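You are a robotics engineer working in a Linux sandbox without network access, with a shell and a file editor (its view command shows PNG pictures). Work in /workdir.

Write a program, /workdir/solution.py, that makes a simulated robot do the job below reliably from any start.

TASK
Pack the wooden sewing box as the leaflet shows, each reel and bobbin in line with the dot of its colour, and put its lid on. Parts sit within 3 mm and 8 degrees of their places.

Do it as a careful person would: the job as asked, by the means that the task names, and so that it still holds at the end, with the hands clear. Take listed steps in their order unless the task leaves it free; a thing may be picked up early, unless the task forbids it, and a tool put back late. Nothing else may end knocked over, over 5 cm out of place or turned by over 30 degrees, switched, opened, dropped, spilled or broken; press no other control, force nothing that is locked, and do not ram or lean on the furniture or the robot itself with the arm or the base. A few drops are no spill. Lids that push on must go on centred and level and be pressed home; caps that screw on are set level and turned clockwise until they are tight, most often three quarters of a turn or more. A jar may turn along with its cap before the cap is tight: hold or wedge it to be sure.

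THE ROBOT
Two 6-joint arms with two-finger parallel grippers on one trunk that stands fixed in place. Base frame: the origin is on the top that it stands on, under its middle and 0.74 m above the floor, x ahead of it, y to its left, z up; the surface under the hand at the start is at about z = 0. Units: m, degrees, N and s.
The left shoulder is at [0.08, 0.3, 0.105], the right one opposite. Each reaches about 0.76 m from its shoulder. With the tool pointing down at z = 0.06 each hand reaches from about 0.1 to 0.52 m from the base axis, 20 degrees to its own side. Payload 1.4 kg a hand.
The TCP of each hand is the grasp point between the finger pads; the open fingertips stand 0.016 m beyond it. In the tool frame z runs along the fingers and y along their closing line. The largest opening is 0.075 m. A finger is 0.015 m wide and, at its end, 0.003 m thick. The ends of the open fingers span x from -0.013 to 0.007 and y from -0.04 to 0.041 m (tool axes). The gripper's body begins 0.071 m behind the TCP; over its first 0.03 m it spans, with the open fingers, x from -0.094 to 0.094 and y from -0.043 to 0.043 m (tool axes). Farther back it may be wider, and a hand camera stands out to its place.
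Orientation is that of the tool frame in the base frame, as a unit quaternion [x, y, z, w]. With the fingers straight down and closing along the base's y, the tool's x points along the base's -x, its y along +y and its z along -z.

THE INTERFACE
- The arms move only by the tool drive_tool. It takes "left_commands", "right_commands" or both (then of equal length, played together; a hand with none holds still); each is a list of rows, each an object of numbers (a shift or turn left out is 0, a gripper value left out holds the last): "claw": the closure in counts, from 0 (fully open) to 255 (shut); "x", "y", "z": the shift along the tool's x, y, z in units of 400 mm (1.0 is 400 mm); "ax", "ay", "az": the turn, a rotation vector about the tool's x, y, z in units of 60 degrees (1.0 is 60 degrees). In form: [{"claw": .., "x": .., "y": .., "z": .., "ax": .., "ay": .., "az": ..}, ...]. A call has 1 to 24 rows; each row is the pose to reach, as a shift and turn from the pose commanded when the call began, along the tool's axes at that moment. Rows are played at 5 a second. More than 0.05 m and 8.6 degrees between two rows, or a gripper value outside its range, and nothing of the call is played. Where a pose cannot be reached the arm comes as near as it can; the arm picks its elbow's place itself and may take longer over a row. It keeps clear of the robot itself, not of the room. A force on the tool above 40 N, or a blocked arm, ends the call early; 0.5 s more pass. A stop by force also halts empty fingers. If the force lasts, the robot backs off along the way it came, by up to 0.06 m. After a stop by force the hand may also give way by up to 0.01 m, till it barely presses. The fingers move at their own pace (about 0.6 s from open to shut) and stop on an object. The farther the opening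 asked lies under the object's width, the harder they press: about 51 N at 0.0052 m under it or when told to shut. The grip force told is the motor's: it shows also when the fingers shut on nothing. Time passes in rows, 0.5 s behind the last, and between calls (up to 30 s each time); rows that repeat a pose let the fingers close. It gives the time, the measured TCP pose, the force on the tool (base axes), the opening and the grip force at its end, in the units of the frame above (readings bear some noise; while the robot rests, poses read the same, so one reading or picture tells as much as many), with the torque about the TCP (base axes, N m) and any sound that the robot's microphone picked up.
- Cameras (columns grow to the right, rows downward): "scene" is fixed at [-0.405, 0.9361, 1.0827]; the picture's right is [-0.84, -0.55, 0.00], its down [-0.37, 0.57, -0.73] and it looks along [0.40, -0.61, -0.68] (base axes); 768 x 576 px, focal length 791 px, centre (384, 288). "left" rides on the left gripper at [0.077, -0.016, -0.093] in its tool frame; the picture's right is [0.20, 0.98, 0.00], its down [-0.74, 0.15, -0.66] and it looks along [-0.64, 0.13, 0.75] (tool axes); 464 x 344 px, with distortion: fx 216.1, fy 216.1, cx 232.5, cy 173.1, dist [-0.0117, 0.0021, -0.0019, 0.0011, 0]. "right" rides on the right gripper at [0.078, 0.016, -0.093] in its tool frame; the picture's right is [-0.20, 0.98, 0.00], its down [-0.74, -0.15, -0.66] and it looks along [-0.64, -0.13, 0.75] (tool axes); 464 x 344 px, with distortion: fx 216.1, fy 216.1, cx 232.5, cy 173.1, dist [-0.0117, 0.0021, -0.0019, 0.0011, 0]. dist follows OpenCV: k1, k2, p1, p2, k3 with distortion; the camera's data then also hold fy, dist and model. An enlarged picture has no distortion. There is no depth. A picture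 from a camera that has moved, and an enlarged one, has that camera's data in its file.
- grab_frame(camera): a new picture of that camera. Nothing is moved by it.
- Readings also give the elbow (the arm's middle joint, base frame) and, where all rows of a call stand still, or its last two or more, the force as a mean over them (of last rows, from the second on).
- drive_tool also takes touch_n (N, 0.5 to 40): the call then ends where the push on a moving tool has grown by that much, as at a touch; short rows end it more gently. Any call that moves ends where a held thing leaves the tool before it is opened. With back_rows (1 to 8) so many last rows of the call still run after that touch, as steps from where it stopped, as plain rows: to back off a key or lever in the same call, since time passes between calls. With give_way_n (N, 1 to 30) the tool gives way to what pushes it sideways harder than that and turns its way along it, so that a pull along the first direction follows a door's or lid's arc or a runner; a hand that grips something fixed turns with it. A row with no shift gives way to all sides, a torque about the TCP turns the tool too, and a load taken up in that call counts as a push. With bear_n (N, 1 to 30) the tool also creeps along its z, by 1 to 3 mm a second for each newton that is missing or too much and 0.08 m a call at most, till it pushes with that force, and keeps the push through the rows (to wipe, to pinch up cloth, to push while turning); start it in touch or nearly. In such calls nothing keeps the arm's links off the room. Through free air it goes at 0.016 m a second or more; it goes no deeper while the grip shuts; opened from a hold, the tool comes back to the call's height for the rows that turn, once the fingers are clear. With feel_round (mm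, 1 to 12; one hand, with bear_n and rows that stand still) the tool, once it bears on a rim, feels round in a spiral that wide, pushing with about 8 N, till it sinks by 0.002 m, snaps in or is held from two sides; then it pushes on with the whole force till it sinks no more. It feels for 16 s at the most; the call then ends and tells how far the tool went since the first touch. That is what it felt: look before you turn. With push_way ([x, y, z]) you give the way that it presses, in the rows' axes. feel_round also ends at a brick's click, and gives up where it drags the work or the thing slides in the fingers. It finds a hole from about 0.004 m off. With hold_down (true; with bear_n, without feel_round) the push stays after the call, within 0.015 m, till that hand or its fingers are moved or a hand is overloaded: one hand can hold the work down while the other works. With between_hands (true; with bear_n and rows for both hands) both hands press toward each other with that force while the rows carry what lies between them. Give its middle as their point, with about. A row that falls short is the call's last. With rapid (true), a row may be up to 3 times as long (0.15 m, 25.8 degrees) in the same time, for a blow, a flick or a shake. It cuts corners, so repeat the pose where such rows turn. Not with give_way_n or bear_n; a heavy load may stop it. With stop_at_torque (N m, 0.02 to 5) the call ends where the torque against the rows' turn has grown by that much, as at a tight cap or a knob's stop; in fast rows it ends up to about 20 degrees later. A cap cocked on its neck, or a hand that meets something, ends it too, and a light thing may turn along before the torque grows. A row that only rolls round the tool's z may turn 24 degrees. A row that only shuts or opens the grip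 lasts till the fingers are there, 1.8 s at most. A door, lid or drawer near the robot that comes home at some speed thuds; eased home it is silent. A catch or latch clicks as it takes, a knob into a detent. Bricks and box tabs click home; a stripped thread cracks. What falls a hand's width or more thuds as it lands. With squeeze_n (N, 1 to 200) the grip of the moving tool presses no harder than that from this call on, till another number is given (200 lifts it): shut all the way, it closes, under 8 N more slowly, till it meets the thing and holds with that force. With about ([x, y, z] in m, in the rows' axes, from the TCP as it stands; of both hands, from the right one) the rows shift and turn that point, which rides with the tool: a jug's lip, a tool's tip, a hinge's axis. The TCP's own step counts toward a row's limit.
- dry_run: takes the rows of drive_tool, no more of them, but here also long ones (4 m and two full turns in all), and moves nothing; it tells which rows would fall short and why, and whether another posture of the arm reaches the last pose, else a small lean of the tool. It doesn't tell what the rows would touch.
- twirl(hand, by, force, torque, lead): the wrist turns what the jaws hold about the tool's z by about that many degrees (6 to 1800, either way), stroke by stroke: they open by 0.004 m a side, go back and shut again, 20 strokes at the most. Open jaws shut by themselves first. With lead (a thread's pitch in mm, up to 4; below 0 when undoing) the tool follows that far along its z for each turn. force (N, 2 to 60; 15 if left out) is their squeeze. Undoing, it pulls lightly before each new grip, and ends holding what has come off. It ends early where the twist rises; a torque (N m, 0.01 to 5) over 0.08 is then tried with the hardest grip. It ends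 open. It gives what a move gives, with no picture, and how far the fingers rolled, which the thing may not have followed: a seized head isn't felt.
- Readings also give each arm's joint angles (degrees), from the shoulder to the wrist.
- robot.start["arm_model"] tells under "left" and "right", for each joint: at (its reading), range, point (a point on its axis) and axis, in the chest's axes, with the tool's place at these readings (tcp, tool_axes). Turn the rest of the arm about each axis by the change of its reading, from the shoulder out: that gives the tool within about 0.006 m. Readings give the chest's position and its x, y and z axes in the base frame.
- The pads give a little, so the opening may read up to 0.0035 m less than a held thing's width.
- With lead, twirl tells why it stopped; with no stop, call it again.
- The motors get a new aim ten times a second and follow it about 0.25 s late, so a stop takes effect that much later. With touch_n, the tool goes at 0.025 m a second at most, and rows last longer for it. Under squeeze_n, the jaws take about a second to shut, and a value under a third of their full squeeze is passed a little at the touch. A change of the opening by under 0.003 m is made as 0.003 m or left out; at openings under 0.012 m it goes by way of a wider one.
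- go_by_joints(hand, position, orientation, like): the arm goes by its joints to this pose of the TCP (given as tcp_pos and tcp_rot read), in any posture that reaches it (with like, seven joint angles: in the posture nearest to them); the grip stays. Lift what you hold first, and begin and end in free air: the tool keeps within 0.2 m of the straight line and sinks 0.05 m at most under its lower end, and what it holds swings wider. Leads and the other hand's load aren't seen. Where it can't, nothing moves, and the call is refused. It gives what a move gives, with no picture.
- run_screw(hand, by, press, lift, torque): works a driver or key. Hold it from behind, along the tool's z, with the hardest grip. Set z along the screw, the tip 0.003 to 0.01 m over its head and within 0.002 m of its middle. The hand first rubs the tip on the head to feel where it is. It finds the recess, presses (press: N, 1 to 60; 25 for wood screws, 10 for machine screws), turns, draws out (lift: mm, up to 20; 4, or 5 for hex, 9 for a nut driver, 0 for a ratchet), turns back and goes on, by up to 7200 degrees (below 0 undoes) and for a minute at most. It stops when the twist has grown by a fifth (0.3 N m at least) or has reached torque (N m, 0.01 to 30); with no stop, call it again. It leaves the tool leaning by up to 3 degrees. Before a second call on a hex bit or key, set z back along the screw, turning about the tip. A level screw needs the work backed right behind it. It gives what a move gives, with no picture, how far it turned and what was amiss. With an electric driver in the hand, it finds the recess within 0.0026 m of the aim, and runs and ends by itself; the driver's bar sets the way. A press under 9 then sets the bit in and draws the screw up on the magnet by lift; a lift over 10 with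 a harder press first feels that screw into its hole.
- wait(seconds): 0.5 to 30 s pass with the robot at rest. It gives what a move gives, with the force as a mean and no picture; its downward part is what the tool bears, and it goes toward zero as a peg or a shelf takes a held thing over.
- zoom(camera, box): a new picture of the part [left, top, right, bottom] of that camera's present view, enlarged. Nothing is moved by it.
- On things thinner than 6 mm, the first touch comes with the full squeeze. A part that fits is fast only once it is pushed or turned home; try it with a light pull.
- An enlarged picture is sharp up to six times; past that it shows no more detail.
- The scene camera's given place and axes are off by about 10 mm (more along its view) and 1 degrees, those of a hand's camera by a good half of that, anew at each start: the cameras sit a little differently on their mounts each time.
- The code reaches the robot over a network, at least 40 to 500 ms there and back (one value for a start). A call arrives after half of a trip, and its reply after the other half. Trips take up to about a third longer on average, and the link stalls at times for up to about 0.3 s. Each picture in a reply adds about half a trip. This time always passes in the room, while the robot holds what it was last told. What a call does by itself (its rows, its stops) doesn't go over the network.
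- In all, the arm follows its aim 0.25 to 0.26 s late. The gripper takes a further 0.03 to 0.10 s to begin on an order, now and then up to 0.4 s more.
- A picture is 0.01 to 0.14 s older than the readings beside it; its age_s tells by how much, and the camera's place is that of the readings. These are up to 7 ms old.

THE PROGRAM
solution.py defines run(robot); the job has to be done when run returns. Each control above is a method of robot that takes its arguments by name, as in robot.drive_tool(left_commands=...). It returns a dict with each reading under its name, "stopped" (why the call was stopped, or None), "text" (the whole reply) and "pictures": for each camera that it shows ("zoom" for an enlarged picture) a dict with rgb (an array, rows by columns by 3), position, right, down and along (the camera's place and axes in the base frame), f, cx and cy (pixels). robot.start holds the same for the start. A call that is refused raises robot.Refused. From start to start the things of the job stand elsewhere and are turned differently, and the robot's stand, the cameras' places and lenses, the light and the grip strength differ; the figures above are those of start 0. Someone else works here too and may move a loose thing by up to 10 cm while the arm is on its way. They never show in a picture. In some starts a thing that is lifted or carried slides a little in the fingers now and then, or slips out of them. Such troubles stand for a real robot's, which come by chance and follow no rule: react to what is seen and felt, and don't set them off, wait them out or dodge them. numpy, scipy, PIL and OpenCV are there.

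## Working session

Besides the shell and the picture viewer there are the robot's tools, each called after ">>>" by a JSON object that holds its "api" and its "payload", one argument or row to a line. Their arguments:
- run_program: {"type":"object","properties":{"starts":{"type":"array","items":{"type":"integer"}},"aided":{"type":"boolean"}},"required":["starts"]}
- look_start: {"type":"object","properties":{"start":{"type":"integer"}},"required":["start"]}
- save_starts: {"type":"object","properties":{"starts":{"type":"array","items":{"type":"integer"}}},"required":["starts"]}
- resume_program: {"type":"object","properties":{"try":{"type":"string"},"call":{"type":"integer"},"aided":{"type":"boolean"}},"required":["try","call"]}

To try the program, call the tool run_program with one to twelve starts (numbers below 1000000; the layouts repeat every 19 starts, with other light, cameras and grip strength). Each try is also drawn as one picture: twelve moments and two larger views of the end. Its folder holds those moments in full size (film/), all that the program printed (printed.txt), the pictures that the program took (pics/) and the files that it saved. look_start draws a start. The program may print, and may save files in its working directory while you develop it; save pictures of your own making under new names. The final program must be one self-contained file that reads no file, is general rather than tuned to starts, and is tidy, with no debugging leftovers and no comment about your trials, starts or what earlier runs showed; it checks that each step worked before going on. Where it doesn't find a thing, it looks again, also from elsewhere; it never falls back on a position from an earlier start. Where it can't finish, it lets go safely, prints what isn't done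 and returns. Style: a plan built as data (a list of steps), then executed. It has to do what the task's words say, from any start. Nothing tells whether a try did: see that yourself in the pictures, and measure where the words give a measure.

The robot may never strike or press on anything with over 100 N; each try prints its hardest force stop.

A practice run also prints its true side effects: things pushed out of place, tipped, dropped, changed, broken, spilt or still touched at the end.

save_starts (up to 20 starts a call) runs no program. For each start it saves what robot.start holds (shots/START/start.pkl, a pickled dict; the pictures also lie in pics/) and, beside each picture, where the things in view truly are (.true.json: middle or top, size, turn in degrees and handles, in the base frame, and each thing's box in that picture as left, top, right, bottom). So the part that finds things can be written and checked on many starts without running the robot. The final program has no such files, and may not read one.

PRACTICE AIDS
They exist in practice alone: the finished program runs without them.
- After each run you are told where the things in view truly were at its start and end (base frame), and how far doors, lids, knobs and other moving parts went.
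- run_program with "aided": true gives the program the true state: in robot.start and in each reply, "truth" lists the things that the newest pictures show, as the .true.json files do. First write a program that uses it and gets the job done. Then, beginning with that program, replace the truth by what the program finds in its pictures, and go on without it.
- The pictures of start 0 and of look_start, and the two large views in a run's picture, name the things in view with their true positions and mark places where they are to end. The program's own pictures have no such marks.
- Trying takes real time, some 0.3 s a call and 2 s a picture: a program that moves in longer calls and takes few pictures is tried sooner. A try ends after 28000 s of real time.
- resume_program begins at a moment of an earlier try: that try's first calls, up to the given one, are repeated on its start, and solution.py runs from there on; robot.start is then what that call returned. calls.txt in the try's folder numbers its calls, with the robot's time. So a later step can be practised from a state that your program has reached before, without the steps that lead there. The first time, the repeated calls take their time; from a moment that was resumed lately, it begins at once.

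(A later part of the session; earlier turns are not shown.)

```bash
cd /workdir; cat mod/arm.py mod/planner.py
```

```text
from belief import *
from dev import *  # dev

# ---------------------------------------------------------------- driving an arm

WIDE, FRICTION = 0.075, 0.27 * DEG
STIFFNESS = np.array([70, 70, 70, 9, 9, 9])


class Trouble(Exception):
    """A move or a look did not turn out as planned."""


def strides(hand, start, end, pace):
    """Joint angles from start to end, so far apart that each makes one row, easing in and out."""
    fine = np.linspace(start, end, 41)
    T = forward(hand, fine)
    steps = untwist(inv(T[:-1]) @ T[1:], np.zeros(3))
    rows = np.r_[0, np.cumsum(np.maximum(length(steps[:, :3]) / 0.045, length(steps[:, 3:]) / (8 * DEG)) / pace + 1e-9)]
    share = np.cumsum(np.r_[0.7, np.ones(int(rows[-1])), 0.3])
    return np.array([np.interp(share / share[-1] * rows[-1], rows, column) for column in fine.T]).T


class Arm:
    """One arm. aim holds the joint angles last commanded, which the soft joints trail."""

    def __init__(self, robot, hand, belief):
        self.robot, self.hand, self.belief = robot, hand, belief
        self.note(robot.start)
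        self.aim, self.homed = self.q, False

    @property
    def q(self):
        return self.belief.q[self.hand]

    @property
    def tool(self):
        return self.belief.tool(self.hand)

    def note(self, reply):
        self.belief.moved(self.hand, inverse(self.hand, read_pose(reply, self.hand)))
        self.opening, self.force = reply[self.hand + '_opening'], np.array(reply[self.hand + '_contact_force'])

    def commands(self, path, opening=None):
        claw = {} if opening is None else {'claw': float(np.clip(255 * (1 - opening / WIDE), 0, 255))}
        steps = untwist(inv(forward(self.hand, self.aim)) @ forward(self.hand, path), np.zeros(3)) / np.repeat([0.4, 60 * DEG], 3)
        return {self.hand + '_commands': [dict(zip(('x', 'y', 'z', 'ax', 'ay', 'az'), step.tolist()), **claw) for step in steps]}

    def allowed(self, waypoints):
        """Whether the robot would follow a way without coming too near to itself."""
        path = np.vstack([np.linspace(a, b, n + 1)[1:] for a, b, n in zip([self.aim, *waypoints], waypoints, (3, 14, 3, 2))])
        text = self.robot.dry_run(**self.commands(path))['text']
        if 'fall short' in text: dev('  DRY', text[:260], self.q / DEG, waypoints[-1] / DEG)  # dev
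        return 'fall short' not in text

    def play(self, path, opening=None, **options):
        """Drives through joint angles, a row for each."""
        self.homed = False
        for rows in np.array_split(np.array(path), (len(path) + 23) // 24):
            reply = self.robot.drive_tool(**self.commands(rows, opening), **options)
            self.note(reply)
            self.aim = self.q if reply['stopped'] else rows[-1]
            if len(reply['text'].split('time:')[0]) > 3: dev('  TEXT', reply['text'].split('time:')[0].strip())  # dev
            if reply['stopped']:
                raise Trouble(f'the {self.hand} arm was {reply["stopped"]}')

    def follow(self, waypoints, opening=None):
        """Drives through waypoints in joint angles, slowly on the first and the last leg."""
        legs = zip([self.aim, *waypoints], waypoints, (0.5, 1, 0.5))
        self.play([q for a, b, pace in legs if np.abs(a - b).max() > 0.01 * DEG for q in strides(self.hand, a, b, pace)], opening)
        self.aim = np.clip(self.aim, self.q - 3 * FRICTION, self.q + 3 * FRICTION)

    def line(self, T, step):
        """Joint angles along a straight line of the tool, about step apart and closer at the end."""
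        d = untwist(T @ inv(self.tool), self.tool[:3, 3])
        share = np.cumsum(np.r_[np.ones(int(max(length(d[:3]) / step, length(d[3:]) / (5 * DEG)))), 0.6, 0.25])
        path = self.belief.joints(self.hand, twist(d * share[:, None] / share[-1], self.tool[:3, 3]) @ self.tool)
        if joint_room(path).min() < -1.5 * DEG:
            raise Trouble(f'the {self.hand} arm cannot reach')
        return path

    def glide(self, T, step=12 * MM, opening=None):
        """Moves straight on to T, with the joints trailing as they do now."""
        self.play(self.line(T, step) + np.clip(self.aim - self.q, -6 * FRICTION, 6 * FRICTION), opening)

    def rise(self, T, opening=None):
        """Moves straight to T, with no push left on anything."""
        self.play(self.line(T, 12 * MM), opening)

    def home_in(self, T, opening=None):
        """Comes down to T with each joint always from the same side, so that its friction and its backlash repeat."""
        goal, path = self.belief.joints(self.hand, T), self.line(shift(z=4 * MM) @ T, 12 * MM)
        way = np.where(goal - path[-1] < -0.3 * DEG, -1, 1) * np.maximum(np.abs(goal - path[-1]), DEG)
        trail = self.aim - self.q if self.homed else FRICTION * np.sign(way)
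        self.play(np.vstack([path + goal - way - path[-1], goal - way * np.array([[0.5], [0.25], [0.08], [0]])]) + trail, opening)
        self.homed = True

    def press(self, T, point, force):
        """Pushes a point that rides with the tool straight down, toward tool pose T, and eases off again."""
        goal = self.belief.joints(self.hand, T)
        lever = untwist(self.belief.tool(self.hand, self.q + 1e-6 * np.eye(6)) @ inv(self.tool), point)[:, Z] / 1e-6
        self.play(np.repeat(strides(self.hand, self.aim, goal - force * lever / STIFFNESS, 0.3), 2, 0))
        dev('  pressed', (self.tool - T)[:3, 3] / MM, self.force)
        self.play(strides(self.hand, self.aim, self.q, 0.6))

    def feel(self, radius, force):
        """Bears straight down and feels round, so many mm wide, for a way in."""
        down = inv(forward(self.hand, self.aim)) @ forward(self.hand, self.aim + self.belief.joints(self.hand, shift(z=-5 * MM) @ self.tool) - self.q)
        self.play([self.aim], bear_n=force, feel_round=radius, push_way=unit(down[:3, 3]).tolist())
        self.aim = self.q

    def grip(self, opening, **options):
        self.play([self.aim], opening, **options)
from arm import *

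# ---------------------------------------------------------------- room to move

TILTS = np.arange(-138, 139, 6) * DEG
PINCH = np.array([-1.5, 0, 11]) * MM
GAP, LET_GO, RELAY = 2.5 * MM, 1.5 * MM, 4.0


class Kind:
    """A sort of part. A hold is (height, spin, offset, width, dislike), in mm and degrees; spins is how often it looks
    the same in a turn about its axis, and flips about its side; set down askew by up to lean, it falls onto its foot."""

    def __init__(self, shape, colour, holds, spins=24, flips=2, lean=18):
        self.shape, self.colour, self.round, self.lean = shape, colour, spins > 2, lean * DEG
        height, spin, offset, width, self.dislike = np.array(holds, float).T
        self.widths, self.lowest = width * MM, height.min() * MM
        self.spins = turn(Z, np.arange(spins) * 2 * np.pi / spins)
        self.flips = shift(*shape.centre) @ turn(Y, np.arange(flips) * 2 * np.pi / flips) @ shift(*-shape.centre)
        self.twins = (self.flips[:, None] @ self.spins).reshape(-1, 4, 4)
        holds = shift(offset * MM, 0, height * MM) @ turn(Z, spin * DEG)
        self.grasps = self.twins @ (holds @ turn(Y, np.pi - TILTS)[:, None] @ shift(*-PINCH))[:, :, None]
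        self.outline = shape.points[::1 + len(shape.points) // 150]

    def nearest(self, goal, T):
        """The pose most like T in which the part looks the same as it does at goal."""
        twins = goal @ self.twins
        best = twins[np.einsum('kij,ij', twins[:, :3, :3], T[:3, :3]).argmax()]
        R = best[:3, :3].T @ T[:3, :3]
        return best @ turn(Z, self.round * np.arctan2(R[Y, X] - R[X, Y], R[X, X] + R[Y, Y]))


def heights(width, *levels):
    return [(level, 0, 0, width, 0.25 * i) for i, level in enumerate(levels)]


@functools.cache
def hand_balls(opening):
    """Small balls along the edges of the gripper and its camera; the farther from the fingertips, the larger."""
    z = np.r_[16, 13.4, np.arange(10, -20, -4), np.arange(-22, -73, -7)]
    back, front, thick = (np.interp(-z, -FINGER[:, 0], FINGER[:, i]) for i in (1, 2, 3))
    finger = np.vstack([np.c_[x, y + opening / MM / 2, z] for x, y in (
        (back, 0 * z), (front, 0 * z), (front, thick), (back + 0.3 * thick, 0.7 * thick), ((back + front) / 2, 0.9 * thick))])
    palm = [(x, y, -70) for x in range(-94, 20, 12) for y in (0, 22, 43)]
    half = np.vstack([np.c_[finger, np.interp(finger[:, Z], (-60, 10), (5, 1.2))], np.c_[palm, np.full(len(palm), 5)],
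                      [(83, 17, -100, 23), (52, 10, -108, 24), (20, 10, -110, 28)]])
    return np.vstack([half, half * (1, -1, 1, 1)]) * MM


def carry(T, balls):
    centres = apply(T, balls[:, :3])
    return np.concatenate([centres, np.broadcast_to(balls[:, 3:], (*centres.shape[:-1], 1))], -1)


def gap_between(balls, others):
    a, b = balls[..., :3], others[:, :3]
    apart = np.sqrt(np.abs((a * a).sum(-1)[..., None] + (b * b).sum(-1) - 2 * a @ b.T))
    return ((apart - others[:, 3]).min(-1) - balls[..., 3]).min(-1)


class Terrain:
    """The heights of things as seen from above, and for each height how far each place is from anything higher."""

    CELL, CORNER, SIZE = 1.5 * MM, np.array([-0.09, -0.54]), np.array([560, 860])

    def __init__(self, bodies):
        self.height = np.zeros(self.SIZE, np.float32)
        for hull in sorted((apply(body.T, hull) for body in bodies for hull in body.shape.hulls), key=lambda h: h[:, Z].max()):
            step = 0.5 * MM if hull[:, Z].max() < 0.075 else 0.015
            corners = np.round((hull[:, 1::-1] - self.CORNER[::-1]) / self.CELL * 16).astype(np.int32)
            cv2.fillConvexPoly(self.height, cv2.convexHull(corners), max(np.ceil(hull[:, Z].max() / step - 0.3) * step, 0.0), shift=4)
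        self.levels, self.maps = np.unique(self.height), {}

    def cells(self, points):
        return np.clip(np.round((points[..., :2] - self.CORNER) / self.CELL), 0, self.SIZE - 1).astype(np.int32) @ (self.SIZE[1], 1)

    def top(self, points):
        return self.height.ravel()[self.cells(points)]

    def clearance(self, balls, margin=0.0):
        """The least sideways distance from some balls to anything that reaches up to them."""
        radius, cells = balls[..., 3] + margin, self.cells(balls)
        level, room = np.searchsorted(self.levels, balls[..., Z] - radius, 'right') - 1, np.zeros(cells.shape, np.float32)
        for k in np.flatnonzero(np.bincount(level[level >= 0])):
            if k not in self.maps:
                free = cv2.distanceTransform((self.height <= self.levels[k]).astype(np.uint8), cv2.DIST_L2, 5)
                self.maps[k] = (np.minimum(free, 85) * 3).astype(np.uint8).ravel()
            here = level == k
            room[here] = self.maps[k][cells[here]] * (self.CELL / 3)
        return (room - radius).min(-1)

    def settle(self, shape, T):
        """A pose raised or lowered till the shape rests on the ground."""
        points = apply(T, shape.points)
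        return shift(z=np.percentile(self.top(points) - points[:, Z], 99)) @ T

    def lift(self, kind, T):
        """How far a part has to rise to be free of its neighbours, and the fingers to be free of the part."""
        points, lifts = apply(T, kind.outline), np.arange(0.015, 0.12, 0.005)
        free = self.clearance(carry(shift(z=lifts), np.c_[points, np.full(len(points), 8 * MM)])) > 0
        return max(lifts[free.argmax()], np.ptp(points[:, Z]) - kind.lowest * abs(T[Z, Z]) + 0.012)


LINK_BALLS = (BALLS[:, 0] >= 2) & (BALLS[:, 0] <= 5)


def routes(belief, terrain, hand, goal, load):
    """Ways, as waypoints in joint angles, that take an arm and the balls of its load to a goal; the roomiest first."""
    start, raised = belief.q[hand], np.array([0, 5, 11, 19, 30, 45])[:, None] * DEG * (0, -1, 0, 0, 0, 0)
    folded = [np.r_[q[0], np.array([-25, 115, 65, 0]) * DEG, q[5]] for q in (start, goal)]
    ways = np.array([(start, a, b, goal) for a in (*(start + raised), folded[0]) for b in (*(goal + raised), folded[1])])
    q = np.concatenate([np.linspace(ways[:, i], ways[:, i + 1], n, axis=1)[:, 1:] for i, n in enumerate((6, 36, 7))], 1)[:, :-1]
    arm, tools = belief.balls(hand, q), belief.tool(hand, q)
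    balls = np.concatenate([arm[..., LINK_BALLS, :], carry(tools, load)], -2)
    other, = set(SIDE) - {hand}
    from_ends = np.minimum(*(length(tools[..., :3, 3] - belief.tool(hand, end)[:3, 3]) for end in (start, goal)))
    tight = [terrain.clearance(balls, margin) < 0 for margin in (0.5 * MM, np.minimum(0.3 * from_ends + MM, 0.014)[..., None], 0.025)]
    struck = tight[0] | (gap_between(arm, np.vstack([belief.balls(other), POLE])) < 0)
    leaving = np.cumprod(struck, axis=1).astype(bool) & (np.arange(q.shape[1]) < 4)
    effort = np.abs(np.diff(ways, axis=1)).max(2).sum(1) + 2 * (tools[..., Z, 3].max(1) - tools[..., Z, 3].min())
    cost = effort + (4 * leaving + 2 * tight[1] + 0.03 * tight[2]).sum(1)
    cost[(struck & ~leaving).any(1) | (ways[..., 1].min(1) < LOWEST[1])] = np.inf
    return [list(ways[k, 1:]) for k in np.argsort(cost) if np.isfinite(cost[k])]


# ---------------------------------------------------------------- where and how to hold a part

PARKED = {'left': np.array([75, -35, 125, 70, 0, 0]) * DEG, 'right': np.array([0, -60, 120, 80, 0, 0]) * DEG}


def opening_for(width, gap):
    return round(float(np.clip(width + 2 * gap, 0.013, WIDE)), 3)


def strain(belief, terrain, hand, tools, width, gap, lift):
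    """How awkward it is to come straight down to each of some tool poses (infinite: impossible), and the room at the fingers."""
    shape, tools = tools.shape[:-2], tools.reshape(-1, 4, 4)
    cost, room = np.full(len(tools), np.inf), np.zeros(len(tools))
    i = np.flatnonzero((tools[:, Z, Z] < -0.42) & (np.abs(tools[:, Z, Y]) < 0.4))
    if len(i):
        q = belief.joints(hand, tools[i])
        slack = np.minimum(joint_room(q), joint_room(belief.joints(hand, shift(z=lift) @ tools[i])))
        i, q, slack = (a[slack > 1.5 * DEG] for a in (i, q, slack))
    if len(i):
        room[i] = np.minimum(*(terrain.clearance(carry(tools[i], hand_balls(w))) for w in (round(width, 3), opening_for(width, gap))))
        other, = set(SIDE) - {hand}
        arm = belief.balls(hand, q)
        free = np.min([terrain.clearance(arm[:, LINK_BALLS]), gap_between(arm, np.vstack([belief.balls(other, PARKED[other]), POLE])) - 5 * MM,
                       gap_between(arm[:, BALLS[:, 0] >= 4], np.vstack([FOOT, belief.balls(hand)[:2]])) + 12 * MM], 0)
        cost[i] = (4 * np.exp(-room[i] / (2 * MM)) + 2.5 * np.exp(-slack / (4 * DEG)) + 3 * np.exp(-np.abs(free) / (15 * MM))
                   + 2 * (1 + tools[i, Z, Z]) + 12 * tools[i, Z, Y] ** 2 + 0.06 * q[:, 5] ** 2
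                   + sum(weight * np.exp(-dot(q - bad, q - bad) / (20 * DEG) ** 2) for bad, weight in belief.shunned[hand])
                   + np.where((room[i] > 0) & (free > 5 * MM), 0, np.inf))
    return cost.reshape(shape), room.reshape(shape)


@dataclasses.dataclass
class Move:
    """A way down to a part that lies, or is to lie, at pose T."""
    cost: float
    hand: str = ''
    T: np.ndarray = None
    tool: np.ndarray = None
    width: float = 0.0
    room: float = 0.0
    lift: float = 0.0
    final: bool = False


class Router:
    """Plans one part's way to its goal, if need be over stops on the table, where the other hand or another grip takes over.
    With no goal, any stop far enough from where the part is will do."""

    def __init__(self, belief, terrain, kind, goal, source):
        self.belief, self.terrain, self.kind, self.goal, self.source = belief, terrain, kind, goal, source
        self.onward = {hand: np.full(kind.grasps.shape[:2], np.inf) if goal is None else self.table(hand, goal) for hand in SIDE}
        self.stops, self.depth = [], 0

    def strains(self, hand, T, grasps, gap=GAP):
        lift = self.terrain.lift(self.kind, T)
        both = [strain(self.belief, self.terrain, hand, T @ grasps[:, k], width, gap, lift) for k, width in enumerate(self.kind.widths)]
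        return *np.stack(both, 2), lift

    def table(self, hand, T):
        """The least strain at a pose for each tilt and hold."""
        grasps = self.kind.grasps[:, :, :len(self.kind.spins) * (1 + (T[Z, Z] < 0.5 and len(self.kind.flips) > 1))]
        return self.strains(hand, T, grasps, LET_GO)[0].min(2)

    def rests(self, lying):
        """Poses on free parts of the table, well apart."""
        kind, rests = self.kind, []
        spots = shift(*np.array(list(itertools.product(np.arange(0.13, 0.4, 0.02), np.arange(-0.3, 0.3, 0.02)))).T)
        if lying:
            turns = turn(Z, np.arange(6) * np.pi / 3) @ shift(-kind.shape.centre[Z], 0, kind.shape.hi[X]) @ turn(Y, 90 * DEG)
        else:
            turns = turn(Z, np.arange(1 if kind.round else 6) * np.pi / 6)
        for R in turns:
            outline = apply(R, kind.outline) * (1, 1, 0) + (0, 0, MM)
            room = self.terrain.clearance(carry(spots, np.c_[outline, np.zeros(len(outline))]))
            merit = np.minimum(room, 0.05) - 0.2 * length(spots[:, :2, 3] - (0.2, 0))
            if self.goal is None:
                merit[length(spots[:, :2, 3] - self.source[:2, 3]) < 0.08] = -1
            for _ in range(5 if len(turns) == 1 else 2):
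                k = np.where(room > 0.012, merit, -1).argmax()
                if room[k] > 0.012 and merit[k] > -1:
                    rests.append(spots[k] @ R)
                    merit[length(spots[:, :2, 3] - spots[k, :2, 3]) < 0.055] = -1
        return rests

    def leans(self, T):
        most = int(self.kind.lean / (6 * DEG) + 0.01) if T[Z, Z] > 0.5 else 0
        return [(k, 1.5 * (k / max(most, 1)) ** 2) for k in range(-most, most + 1)]

    def widen(self):
        """Adds stops where the part stands, and the next time stops where it lies."""
        self.depth += 1
        if self.depth == 1 or self.kind.round:
            self.stops += [[T, {hand: self.table(hand, T) for hand in SIDE}, np.inf] for T in self.rests(self.depth > 1)]
        for _ in range(2):
            for stop in self.stops:
                T, tables, _ = stop
                done = self.goal is None and T[Z, Z] > 0.5
                stop[2] = 0 if done else RELAY * (1 + (T[Z, Z] < 0.5)) + min((tables[h] + self.kind.dislike + self.onward[h]).min() for h in SIDE)
            for (T, tables, later), hand in itertools.product(self.stops, SIDE):
                for k, dislike in self.leans(T):
                    self.onward[hand] = np.minimum(self.onward[hand], np.roll(tables[hand], k, 0) + dislike + later)

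    def search(self, moves):
        while True:
            best = min(moves(), key=lambda move: move.cost, default=Move(np.inf))
            if best.cost < (RELAY + 1, 4 * RELAY, np.inf)[self.depth] or self.depth == 2:
                return best
            self.widen()

    def take(self, T, hands=SIDE, nearness=0.0):
        """The best grasp of the part at pose T; with nearness, one that needs little turning of the hand."""
        strains = {hand: self.strains(hand, T, self.kind.grasps) for hand in hands}

        def moves():
            for hand, (cost, room, lift) in strains.items():
                tools = T @ self.kind.grasps
                turning = 3 - np.einsum('...ij,ij', tools[..., :3, :3], self.belief.tool(hand)[:3, :3])
                total = cost + (self.onward[hand] + self.kind.dislike)[..., None] + nearness * np.sqrt(np.abs(turning))
                k = np.unravel_index(total.argmin(), total.shape)
                yield Move(total[k], hand, T, tools[k], self.kind.widths[k[1]], room[k], lift)

        return self.search(moves)

    def put(self, hand, grip, width, nearness=0.0):
        """The best place to bring the part to, held at pose grip in the tool."""
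        def move(T, poses, dislike, final):
            lift, tools = self.terrain.lift(self.kind, T), poses @ inv(grip)
            cost, room = strain(self.belief, self.terrain, hand, tools, width, LET_GO, lift)
            cost = cost + dislike + nearness * np.sqrt(np.abs(3 - np.einsum('...ij,ij', tools[..., :3, :3], self.belief.tool(hand)[:3, :3])))
            k = cost.argmin()
            return Move(cost[k], hand, T, tools[k], width, room[k], lift, final)

        def moves():
            if self.goal is not None:
                yield from (move(self.goal, shift(z=drop * MM) @ self.goal @ self.kind.twins, drop / 3, True) for drop in (0, 2))
            for T, _, later in self.stops:
                for k, dislike in self.leans(T):
                    askew = twist(np.r_[0, 0, 0, grip[Y, :3] * k * 6 * DEG], self.kind.shape.centre)
                    poses = T @ self.kind.twins @ askew
                    poses[:, Z, 3] -= apply(poses, self.kind.outline)[..., Z].min(1)
                    yield move(T, poses, dislike + later, False)

        return self.search(moves)
```

```bash
cd /workdir; cat mod/world.py mod/search.py
```

```text
from planner import *

# ---------------------------------------------------------------- the things of the job


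@dataclasses.dataclass(eq=False)
class Part:
    """seat is its place in the box (mm), catch how high above that it can first be caught, and T where it is, if known."""
    name: str
    kind: Kind
    seat: tuple
    catch: float
    push: float = 0
    T: np.ndarray = None
    packed: bool = False

    @property
    def body(self):
        return Body(self.kind.shape, self.T)


def make_parts():
    """The parts, those first that are the easiest to tell from the rest."""
    flat = [(22, 0, 0, 8, 0), (28, 0, 0, 8, 0.25), (22, 90, 0, 40, 1), (28, 90, 0, 40, 1.25)]
    along = [(height, 0, offset, 5, abs(offset) / 25 + height / 30 - 1) for height in (30, 38) for offset in (0, -25, 25, -50, 50, -68, 68)]
    return [Part('lid', Kind(LID, 'lid', heights(16, 22), 2, 1, 0), (0, 0, RIM - 6, 0), 6, 14),
            Part('tape measure', Kind(TAPE, 'pink', heights(48, 14.5, 12.8)), (-34, -2, FLOOR, 0), 5.7),
            Part('pincushion', Kind(CUSHION, 'green', heights(40, 17.5, 20.5, 14.8), flips=1), (100, 52, FLOOR, 0), 7.6),
            Part('needle tube', Kind(TUBE, 'purple', heights(16, 34, 43), lean=6), (100, -26, FLOOR, 0), 15.6),
            Part('divider', Kind(DIVIDER, 'beech', along, 2, 2, 0), (64, 0, FLOOR, 90), 46.1),
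            *(Part(f'{t} reel', Kind(reel_shape(t), t, heights(30, 26, 33)), (0, 50, FLOOR, 0), 26.1) for t in THREADS[::-1]),
            Part('chalk', Kind(CHALK, 'chalk', flat, 2, 4, 6), (100, -62, FLOOR, 0), 13.4),
            Part('thimble', Kind(THIMBLE, 'brass', heights(18, 8, 11), flips=1), (100, 6, 26.6, 0), 12),
            *(Part(f'{t} bobbin', Kind(bobbin_shape(t), t, heights(20, 7.4, 8.6, 9.8)), (0, -56, SHELF, 0), 9.2, 14) for t in THREADS[::-1])]


BOX_AREA, BOARD_AREA, LID_AREA = ((0.14, 0.55), (-0.08, 0.42)), ((0.14, 0.55), (-0.38, 0.1)), ((0.12, 0.56), (0.22, 0.72))
PART_AREAS = (((0.27, 0.57), (-0.38, 0.13)), ((0.01, 0.32), (-0.38, 0.13)))
UNEXPLORED = Body(Shape([(100, 520, -400, 700, 0, 70, 'table'), (520, 760, -400, 700, 0, 250, 'paper')], pitch=100), np.eye(4))
ASIDE = {hand: np.array([(base, *bend, 0, 0) for base in bases for bend in ((-60, 120, 80), (-35, 125, 70), (-75, 150, 45), (0, 80, 80))]) * DEG
         for hand, bases in (('left', (75, 0, 40, 110, 140, -35)), ('right', (0, 30, 60)))}


def grid(area, n=7, height=0.02):
    return np.array([(x, y, height) for x in np.linspace(*area[0], n) for y in np.linspace(*area[1], n)])


def around(point, reach):
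    return (point[X] - reach, point[X] + reach), (point[Y] - reach, point[Y] + reach)


class World:
    """What is known of the table, and the looks that keep it up to date."""

    def __init__(self, robot):
        self.robot, self.belief = robot, Belief(robot.start)
        self.arms = {hand: Arm(robot, hand, self.belief) for hand in SIDE}
        self.gain = {name: white_balance(picture['rgb']) for name, picture in robot.start['pictures'].items()}
        self.lens = {name: View(name, picture, self.gain[name]) for name, picture in robot.start['pictures'].items()}
        self.parts = {part.name: part for part in make_parts()}
        self.landmarks, self.leaflet, self.wall, self.dots = {}, None, -0.39, np.zeros((5, 5))
        self.surveyed, self.held, self.holder = False, None, None

    # ------------------------------------------------------------ bodies

    def landmark(self, name):
        return Body(self.landmarks[name], self.belief.place(name))

    def goal(self, part):
        x, y, z, yaw = part.seat
        if part.kind.colour in THREADS:
            x = COLUMNS[self.threads().index(part.kind.colour)]
        return self.belief.place('box') @ shift(x * MM, y * MM, z * MM) @ turn(Z, yaw * DEG)

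    def threads(self):
        """The dots' colours from one end of the shelf to the other."""
        return tuple(THREADS[k] for k in linear_sum_assignment(self.dots)[1])

    def load(self, x=None):
        return self.belief.tool(self.holder, x=x) @ self.belief.place('load', x)

    def things(self, *but):
        for part in self.parts.values():
            if part.packed or part is self.held:
                part.T = self.goal(part) if part.packed else self.load()
        return [part.body for part in self.parts.values() if part.T is not None and part not in but]

    def fixtures(self, *but):
        return [STAND, POSTS, *filter(None, [self.leaflet]), *(self.landmark(name) for name in self.landmarks if name not in but)]

    def scenery(self, view, *but):
        """All bodies that a view may show, but for some."""
        bodies = [TABLE, *self.fixtures(*but), *self.things(*but)]
        if view.name in SIDE:
            bodies += [Body(PALM, view.tool), *fingers(view.tool, view.opening)]
        return bodies

    def terrain(self, *but):
        wall = Body(Shape([(-90, 760, -600, self.wall / MM, 0, 600, 'table')], pitch=100), np.eye(4))
        return Terrain([wall, *self.fixtures(), *self.things(self.held, *but), *([] if self.surveyed else [UNEXPLORED])])

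    # ------------------------------------------------------------ moving about

    def travel(self, hand, goal, opening=None, then=()):
        """Takes an arm to some joint angles, if it can then go on to others."""
        arm = self.arms[hand]
        if np.abs(goal - arm.q).max() > 0.8 * DEG:
            balls = hand_balls(round(max(arm.opening, opening or 0), 2))[::2]
            if self.held and hand == self.holder:
                points = apply(self.belief.place('load'), self.held.kind.outline[::2])
                balls = np.vstack([balls, np.c_[points, np.full(len(points), MM)]])
            for way in routes(self.belief, self.terrain(), hand, goal, balls)[:12:3]:
                if arm.allowed([*way, *then]):
                    return arm.follow(way, opening)
            raise Trouble(f'no free way for the {hand} arm')

    def park(self, *hands):
        for hand in hands:
            self.travel(hand, PARKED[hand])

    def unblock(self, points):
        """Moves the arms to where they hide the fewest of some points from the scene camera."""
        eye = self.belief.camera('scene')[:3, 3]
        rays = unit(points - eye)
        for hand, postures in ASIDE.items():
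            balls = self.belief.balls(hand, np.vstack([self.belief.q[hand], postures]))
            centres = balls[..., :3] - eye
            hidden = ((centres ** 2).sum(-1)[..., None] - (centres @ rays.T) ** 2 < (balls[..., 3:] + 0.01) ** 2).any(1).mean(1)
            cost = hidden[1:] + 0.015 * length(postures - self.belief.q[hand]) + 0.02
            for k in np.argsort(cost)[:np.sum(cost < hidden[0])]:
                with contextlib.suppress(Trouble):
                    self.travel(hand, postures[k])
                    break

    def visit(self, hand, point, side=0.0, distance=0.18):
        """Turns a hand's camera on a point, from so far to the side; tells whether it could."""
        out = point - SHOULDER[hand]
        yaw, tilt, far = np.array(list(itertools.product(np.arange(-75, 76, 15) * DEG, np.arange(0, 46, 15) * DEG, (0.1, 0.13, 0.17, 0.22)))).T
        tools = shift(*point) @ turn(Z, np.arctan2(out[Y], out[X]) + yaw) @ turn(Y, np.pi - tilt) @ shift(0.35 * far - 0.04, 0, -far)
        q, (other,) = self.belief.joints(hand, tools), set(SIDE) - {hand}
        cost = np.where((joint_room(q) > 3 * DEG) & (tools[:, Z, 3] > 0.11), np.abs(yaw - side) + tilt + 8 * np.abs(far - distance), np.inf)
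        self.park(other)
        for k in np.argsort(cost)[:min(np.isfinite(cost).sum(), 4)]:
            with contextlib.suppress(Trouble):
                self.travel(hand, q[k], opening=WIDE)
                return True
        return False

    # ------------------------------------------------------------ looking

    def picture(self, name, points=None, most=6.0):
        """A view of a camera, enlarged up to most times to hold some points."""
        if points is None:
            picture = self.robot.grab_frame(camera=name)['pictures'][name]
        else:
            lens = self.lens[name]
            lens.T = self.belief.camera(name)
            uv = np.clip(lens.project(points), 0, lens.size)
            size = np.clip((np.ptp(uv, axis=0) / lens.size).max(), 1 / most, 1) * lens.size
            corner = np.clip((uv.min(0) + uv.max(0) - size) / 2, 0, lens.size - size)
            picture = self.robot.zoom(camera=name, box=np.r_[corner, corner + size].astype(int).tolist())['pictures']['zoom']
        view = View(name, picture, self.gain[name])
        if name in SIDE:
            self.belief.moved(name, inverse(name, view.T @ inv(self.belief.origin[name])))
            view.tool, view.opening = self.belief.tool(name), self.arms[name].opening
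        view.T = self.belief.camera(name)
        for hand in set(SIDE) - {name}:
            view.hide(self.belief.balls(hand)[1:])
        view.hide(POLE)
        return view

    def align(self, view, *but):
        """Corrects the belief by the landmarks in a view, and tells how well each one showed."""
        scores, board = {}, self.belief.place('board') if 'board' in self.landmarks else None
        for name in [name for name in self.landmarks if name not in but]:
            body = self.landmark(name)
            if view.shows(view.project(apply(body.T, body.shape.points[::7]))).mean() > 0.03:
                fit = self.belief.learn(view, functools.partial(self.belief.place, name), [body], self.scenery(view, name, *but))
                scores[name] = fit.score if fit.count >= 40 else 0.0
                if view.name in SIDE:
                    view.tool = self.belief.tool(view.name)
        if board is not None:
            for thing in (*self.parts.values(), self.leaflet):
                if thing and thing.T is not None:
                    thing.T = self.belief.place('board') @ inv(board) @ thing.T
        return scores

    def overview(self, area, *but):
        self.unblock(grid(area))
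        view = self.picture('scene', grid(area))
        self.align(view, *but)
        return view

    def calibrate(self, hand):
        """Finds how the camera sits on a hand, from its open fingers."""
        view = self.picture(hand, apply(self.belief.tool(hand), [(x, y, z) for x, z in ((0.01, 0.035), (-0.05, -0.05)) for y in (-0.06, 0.06)]))
        fit = self.belief.learn(view, lambda x: self.belief.tool(hand, x=x), fingers(view.tool, view.opening, 5),
                                fingers(view.tool @ shift(z=-0.1 * MM), view.opening + 0.2 * MM), 0.3)
        return fit.score
from world import *

# ---------------------------------------------------------------- finding things

SURE, LIKELY = 0.66, 0.55
LEVEL, ASKEW = spread((0, 0, 0.5), (0.5, 0.5, 0)), spread((2, 2, 2), (10, 10, 10))
HOLDERS = {DIVIDER: shift(0.122, 0, 0.006) @ turn(Z, 90 * DEG), CHALK: shift(0.01, 0.093, 0.006) @ turn(Z, 90 * DEG)}
PARTS_AREA, ANYWHERE = ((0.01, 0.57), (-0.38, 0.13)), ((-0.03, 0.6), (-0.42, 0.45))


class Finder(World):
    """Finds the box, the board, the leaflet and the parts, wherever they are."""

    def best_rectangle(self, view, shape, height, area, *but):
        """The pose of a box, board or lid anywhere in an area, and the share of its edges that the view shows."""
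        others, found = self.scenery(view, *but), [(None, 0.0)]
        for T in rectangles(view, shape.hi[:2], height, area, 7):
            for twin in (T, T @ turn(Z, np.pi))[:1 + (shape is not LID)]:
                for cov in (spread((7, 7, 4), (0.6, 0.6, 2)), spread(4, 0.7)):
                    fit = Fit(view, [Body(shape, twin)], others, twin[:3, 3], cov)
                    twin = fit.motion @ twin
                    if fit.score < 0.25:
                        break
                found.append((twin, fit.score * min(fit.count / 150, 1)))
            if max(score for _, score in found) > 0.62:
                break
        return max(found, key=lambda f: f[1])

    def find_rectangle(self, shape, height, area, *but):
        for widen in (0, 0.05, 0.12):
            wider = tuple((lo - widen, hi + widen) for lo, hi in area)
            view = self.overview(wider, *but)
            T, score = self.best_rectangle(view, shape, height, wider, *but)
            if score > 0.45:
                return T, view
        raise Trouble('the box, its lid or the board is not to be seen')

    def find_landmark(self, name, shape, height, area):
        T, view = self.find_rectangle(shape, height, area, name)
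        self.landmarks[name] = shape
        self.belief.put(name, shift(*T[:2, 3]) @ turn(Z, np.arctan2(T[Y, X], T[X, X])), spread((8, 8, 0), (0, 0, 1.5)))
        self.align(view)
        return view

    def find_leaflet(self):
        """The leaflet stands behind the board and the box, leaning back."""
        board = self.belief.place('board')
        view = self.overview(((board[X, 3] + 0.14, board[X, 3] + 0.34), (board[Y, 3] + 0.03, board[Y, 3] + 0.56)))
        guesses = board @ shift(0.165, np.array([0.3, 0.25, 0.35, 0.2, 0.4]), 0.002) @ turn(Y, -58 * DEG)
        fits = [(Fit(view, [Body(LEAFLET, T)], self.scenery(view), T[:3, 3], spread((8, 18, 0.5), (0.1, 1, 2))), T) for T in guesses]
        fit, T = max(fits, key=lambda f: f[0].score)
        self.leaflet = Body(LEAFLET, fit.motion @ T if fit.score > 0.5 else guesses[0])

    def read_dots(self, view):
        points = apply(self.belief.place('box'), np.array([(x, DOT_ROW, SHELF) for x in COLUMNS]) * MM)
        uv, clear = view.project(points), cast(view.eye, unit(points - view.eye), self.scenery(view))[0] > length(points - view.eye) - 2 * MM
        colours, expected = sample(view.rgb, uv), RGB[[PAINTS.index(t) for t in THREADS]]
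        self.dots += (clear & view.shows(uv))[:, None] * length(colours[:, None] - expected)

    def ground(self, point):
        """The height of the table, board, floor, shelf or lid under a point."""
        tops = [0.0]
        for body in (*map(self.landmark, self.landmarks), *(b for b in self.things() if b.shape is LID)):
            blocks, p = body.shape.blocks, apply(inv(body.T), point)[:2]
            wide = (np.ptp(blocks[:, :2], axis=2) > 0.04) & (blocks[:, :2, 0] < p) & (p < blocks[:, :2, 1])
            tops += list(blocks[wide.all(1), Z, 1] + body.T[Z, 3])
        return max(tops)

    def resting(self, part, view, seed, pitch, yaw):
        """A part, so turned, that rests where a view sees the point seed."""
        shape, ray = part.kind.shape, seed - view.eye
        R = turn(Z, yaw) @ turn(Y, pitch) @ shift(*-shape.centre)
        for _ in range(2):
            seed = view.eye + ray * (self.ground(seed) - apply(R, part.kind.outline)[:, Z].min() - view.eye[Z]) / ray[Z]
        return Body(shape, shift(*seed) @ R)

    def postures(self, part, view, seed):
        """Likely poses of a part at a seed, each with the freedom that goes with it: standing, lying or leaning."""
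        kind, others = part.kind, self.scenery(view, part)
        for pitches, yaws, freedom in (((0,), range(0, 1 if kind.round else 180, 20), LEVEL),
                                       ((90,), range(0, 180 if len(kind.flips) > 1 else 360, 36), LEVEL), ((20, 45), range(0, 360, 72), ASKEW)):
            cov = freedom + spread((4, 4, 0), (0, 0, 15))
            patches = [Patch(view, self.resting(part, view, seed, p * DEG, yaw * DEG), others, kind.colour) for p in pitches for yaw in yaws]
            T, match = max((patch.search(cov, 3) for patch in patches if patch.seen > 0.15), key=lambda t: t[1], default=(None, 0))
            if match > 0.25:
                sighting = Sighting(view, Body(kind.shape, T), others, kind.colour, cov * 0.5)
                if sighting.quality > 0.42:
                    yield sighting.T, freedom

    def confirm(self, part, T, freedom, views):
        """A part's pose as all views that show it there have it, and how well they agree with it."""
        shape, cov, votes = part.kind.shape, freedom + spread((3, 3, 0), (0, 0, 4)), []
        for view in views:
            body, others = Body(shape, T), self.scenery(view, part)
            if view.shows(view.project(body.corners)).any() and Patch(view, body, others, part.kind.colour).seen > 0.3:
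                sighting = Sighting(view, body, others, part.kind.colour, cov)
                votes.append(((sighting.match + sighting.score) / 2, sighting.seen * min(view.pixels_per_metre(body.centre) * MM, 1.5)))
                if votes[-1][0] > LIKELY:
                    T, cov = sighting.T, sighting.cov + spread((1.5, 1.5, 0), (0, 0, 1)) + 0.1 * freedom
                elif len(votes) > 1 and max(votes)[0] < LIKELY:
                    break
        quality, weight = np.array([(0.3, 0.2), *votes]).T
        doubt = buried(apply(T, part.kind.outline), [*self.fixtures(), *self.things(part)]) + 0.05 * (freedom is ASKEW)
        return T, quality @ weight / weight.sum() - doubt

    def candidates(self, part, views, area):
        shape, wooden = part.kind.shape, [self.landmark(name) for name in self.landmarks]
        if shape in HOLDERS:
            yield self.belief.place('board') @ HOLDERS[shape], LEVEL
        for view in views:
            known = [*self.things(part), self.leaflet, STAND, POSTS, *(fingers(view.tool, view.opening) if view.name in SIDE else [])]
            for seed in blobs(view, part.kind.colour, min(shape.hi[X], 0.02), shape.centre[Z] + 5 * MM, area, known, wooden, 3):
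                yield from self.postures(part, view, seed)

    def find(self, part, views, area, least):
        best = None, least
        for T, freedom in self.candidates(part, views, area):
            best = max(best, self.confirm(part, T, freedom, views), key=lambda b: b[1])
            if best[1] > SURE:
                break
        part.T = best[0]
        part.quality = best[1]  # dev
        return part.T is not None

    def glance(self, hand, point, side=0.0, distance=0.18):
        """A view of a point from a hand's camera, if that hand gets there."""
        if not self.visit(hand, point, side, distance):
            return []
        view = self.picture(hand)
        self.align(view)
        return [view]

    def survey(self):
        for arm in self.arms.values():
            arm.follow([arm.q - np.array([0, 20, 0, 0, 0, 0]) * DEG])
        self.park(*SIDE)
        for hand in SIDE:
            self.calibrate(hand)
        self.belief.learn(self.picture('scene'), lambda x: np.eye(4), [STAND], [TABLE, POSTS])
        views = [self.find_landmark('box', box_shape(), RIM * MM, BOX_AREA)]
        self.find_landmark('board', BOARD, 6 * MM, BOARD_AREA)
        box, board = (self.belief.place(name)[:3, 3] for name in ('box', 'board'))
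        self.wall = min(self.wall, board[Y] - 0.3)
        self.find_leaflet()
        self.parts['lid'].T = self.find_rectangle(LID, 0.018, LID_AREA)[0]
        views += self.glance('left', box) + self.glance('left', box, -0.8)
        for view in views:
            self.read_dots(view)
        self.landmarks['box'] = box_shape(self.threads())
        views = [self.overview(area) for area in PART_AREAS]
        for hand, x, y, side in (('left', 0, 0.08, 0), ('right', -0.1, 0, 0), ('right', 0.05, 0, 0.6), ('right', 0.03, -0.08, -0.4)):
            views += self.glance(hand, board + (x, y, 0), side)
        for least in (LIKELY + 0.05, LIKELY - 0.05):
            for part in self.parts.values():
                if part.T is None:
                    self.find(part, views, PARTS_AREA, least)
        self.surveyed = True
```

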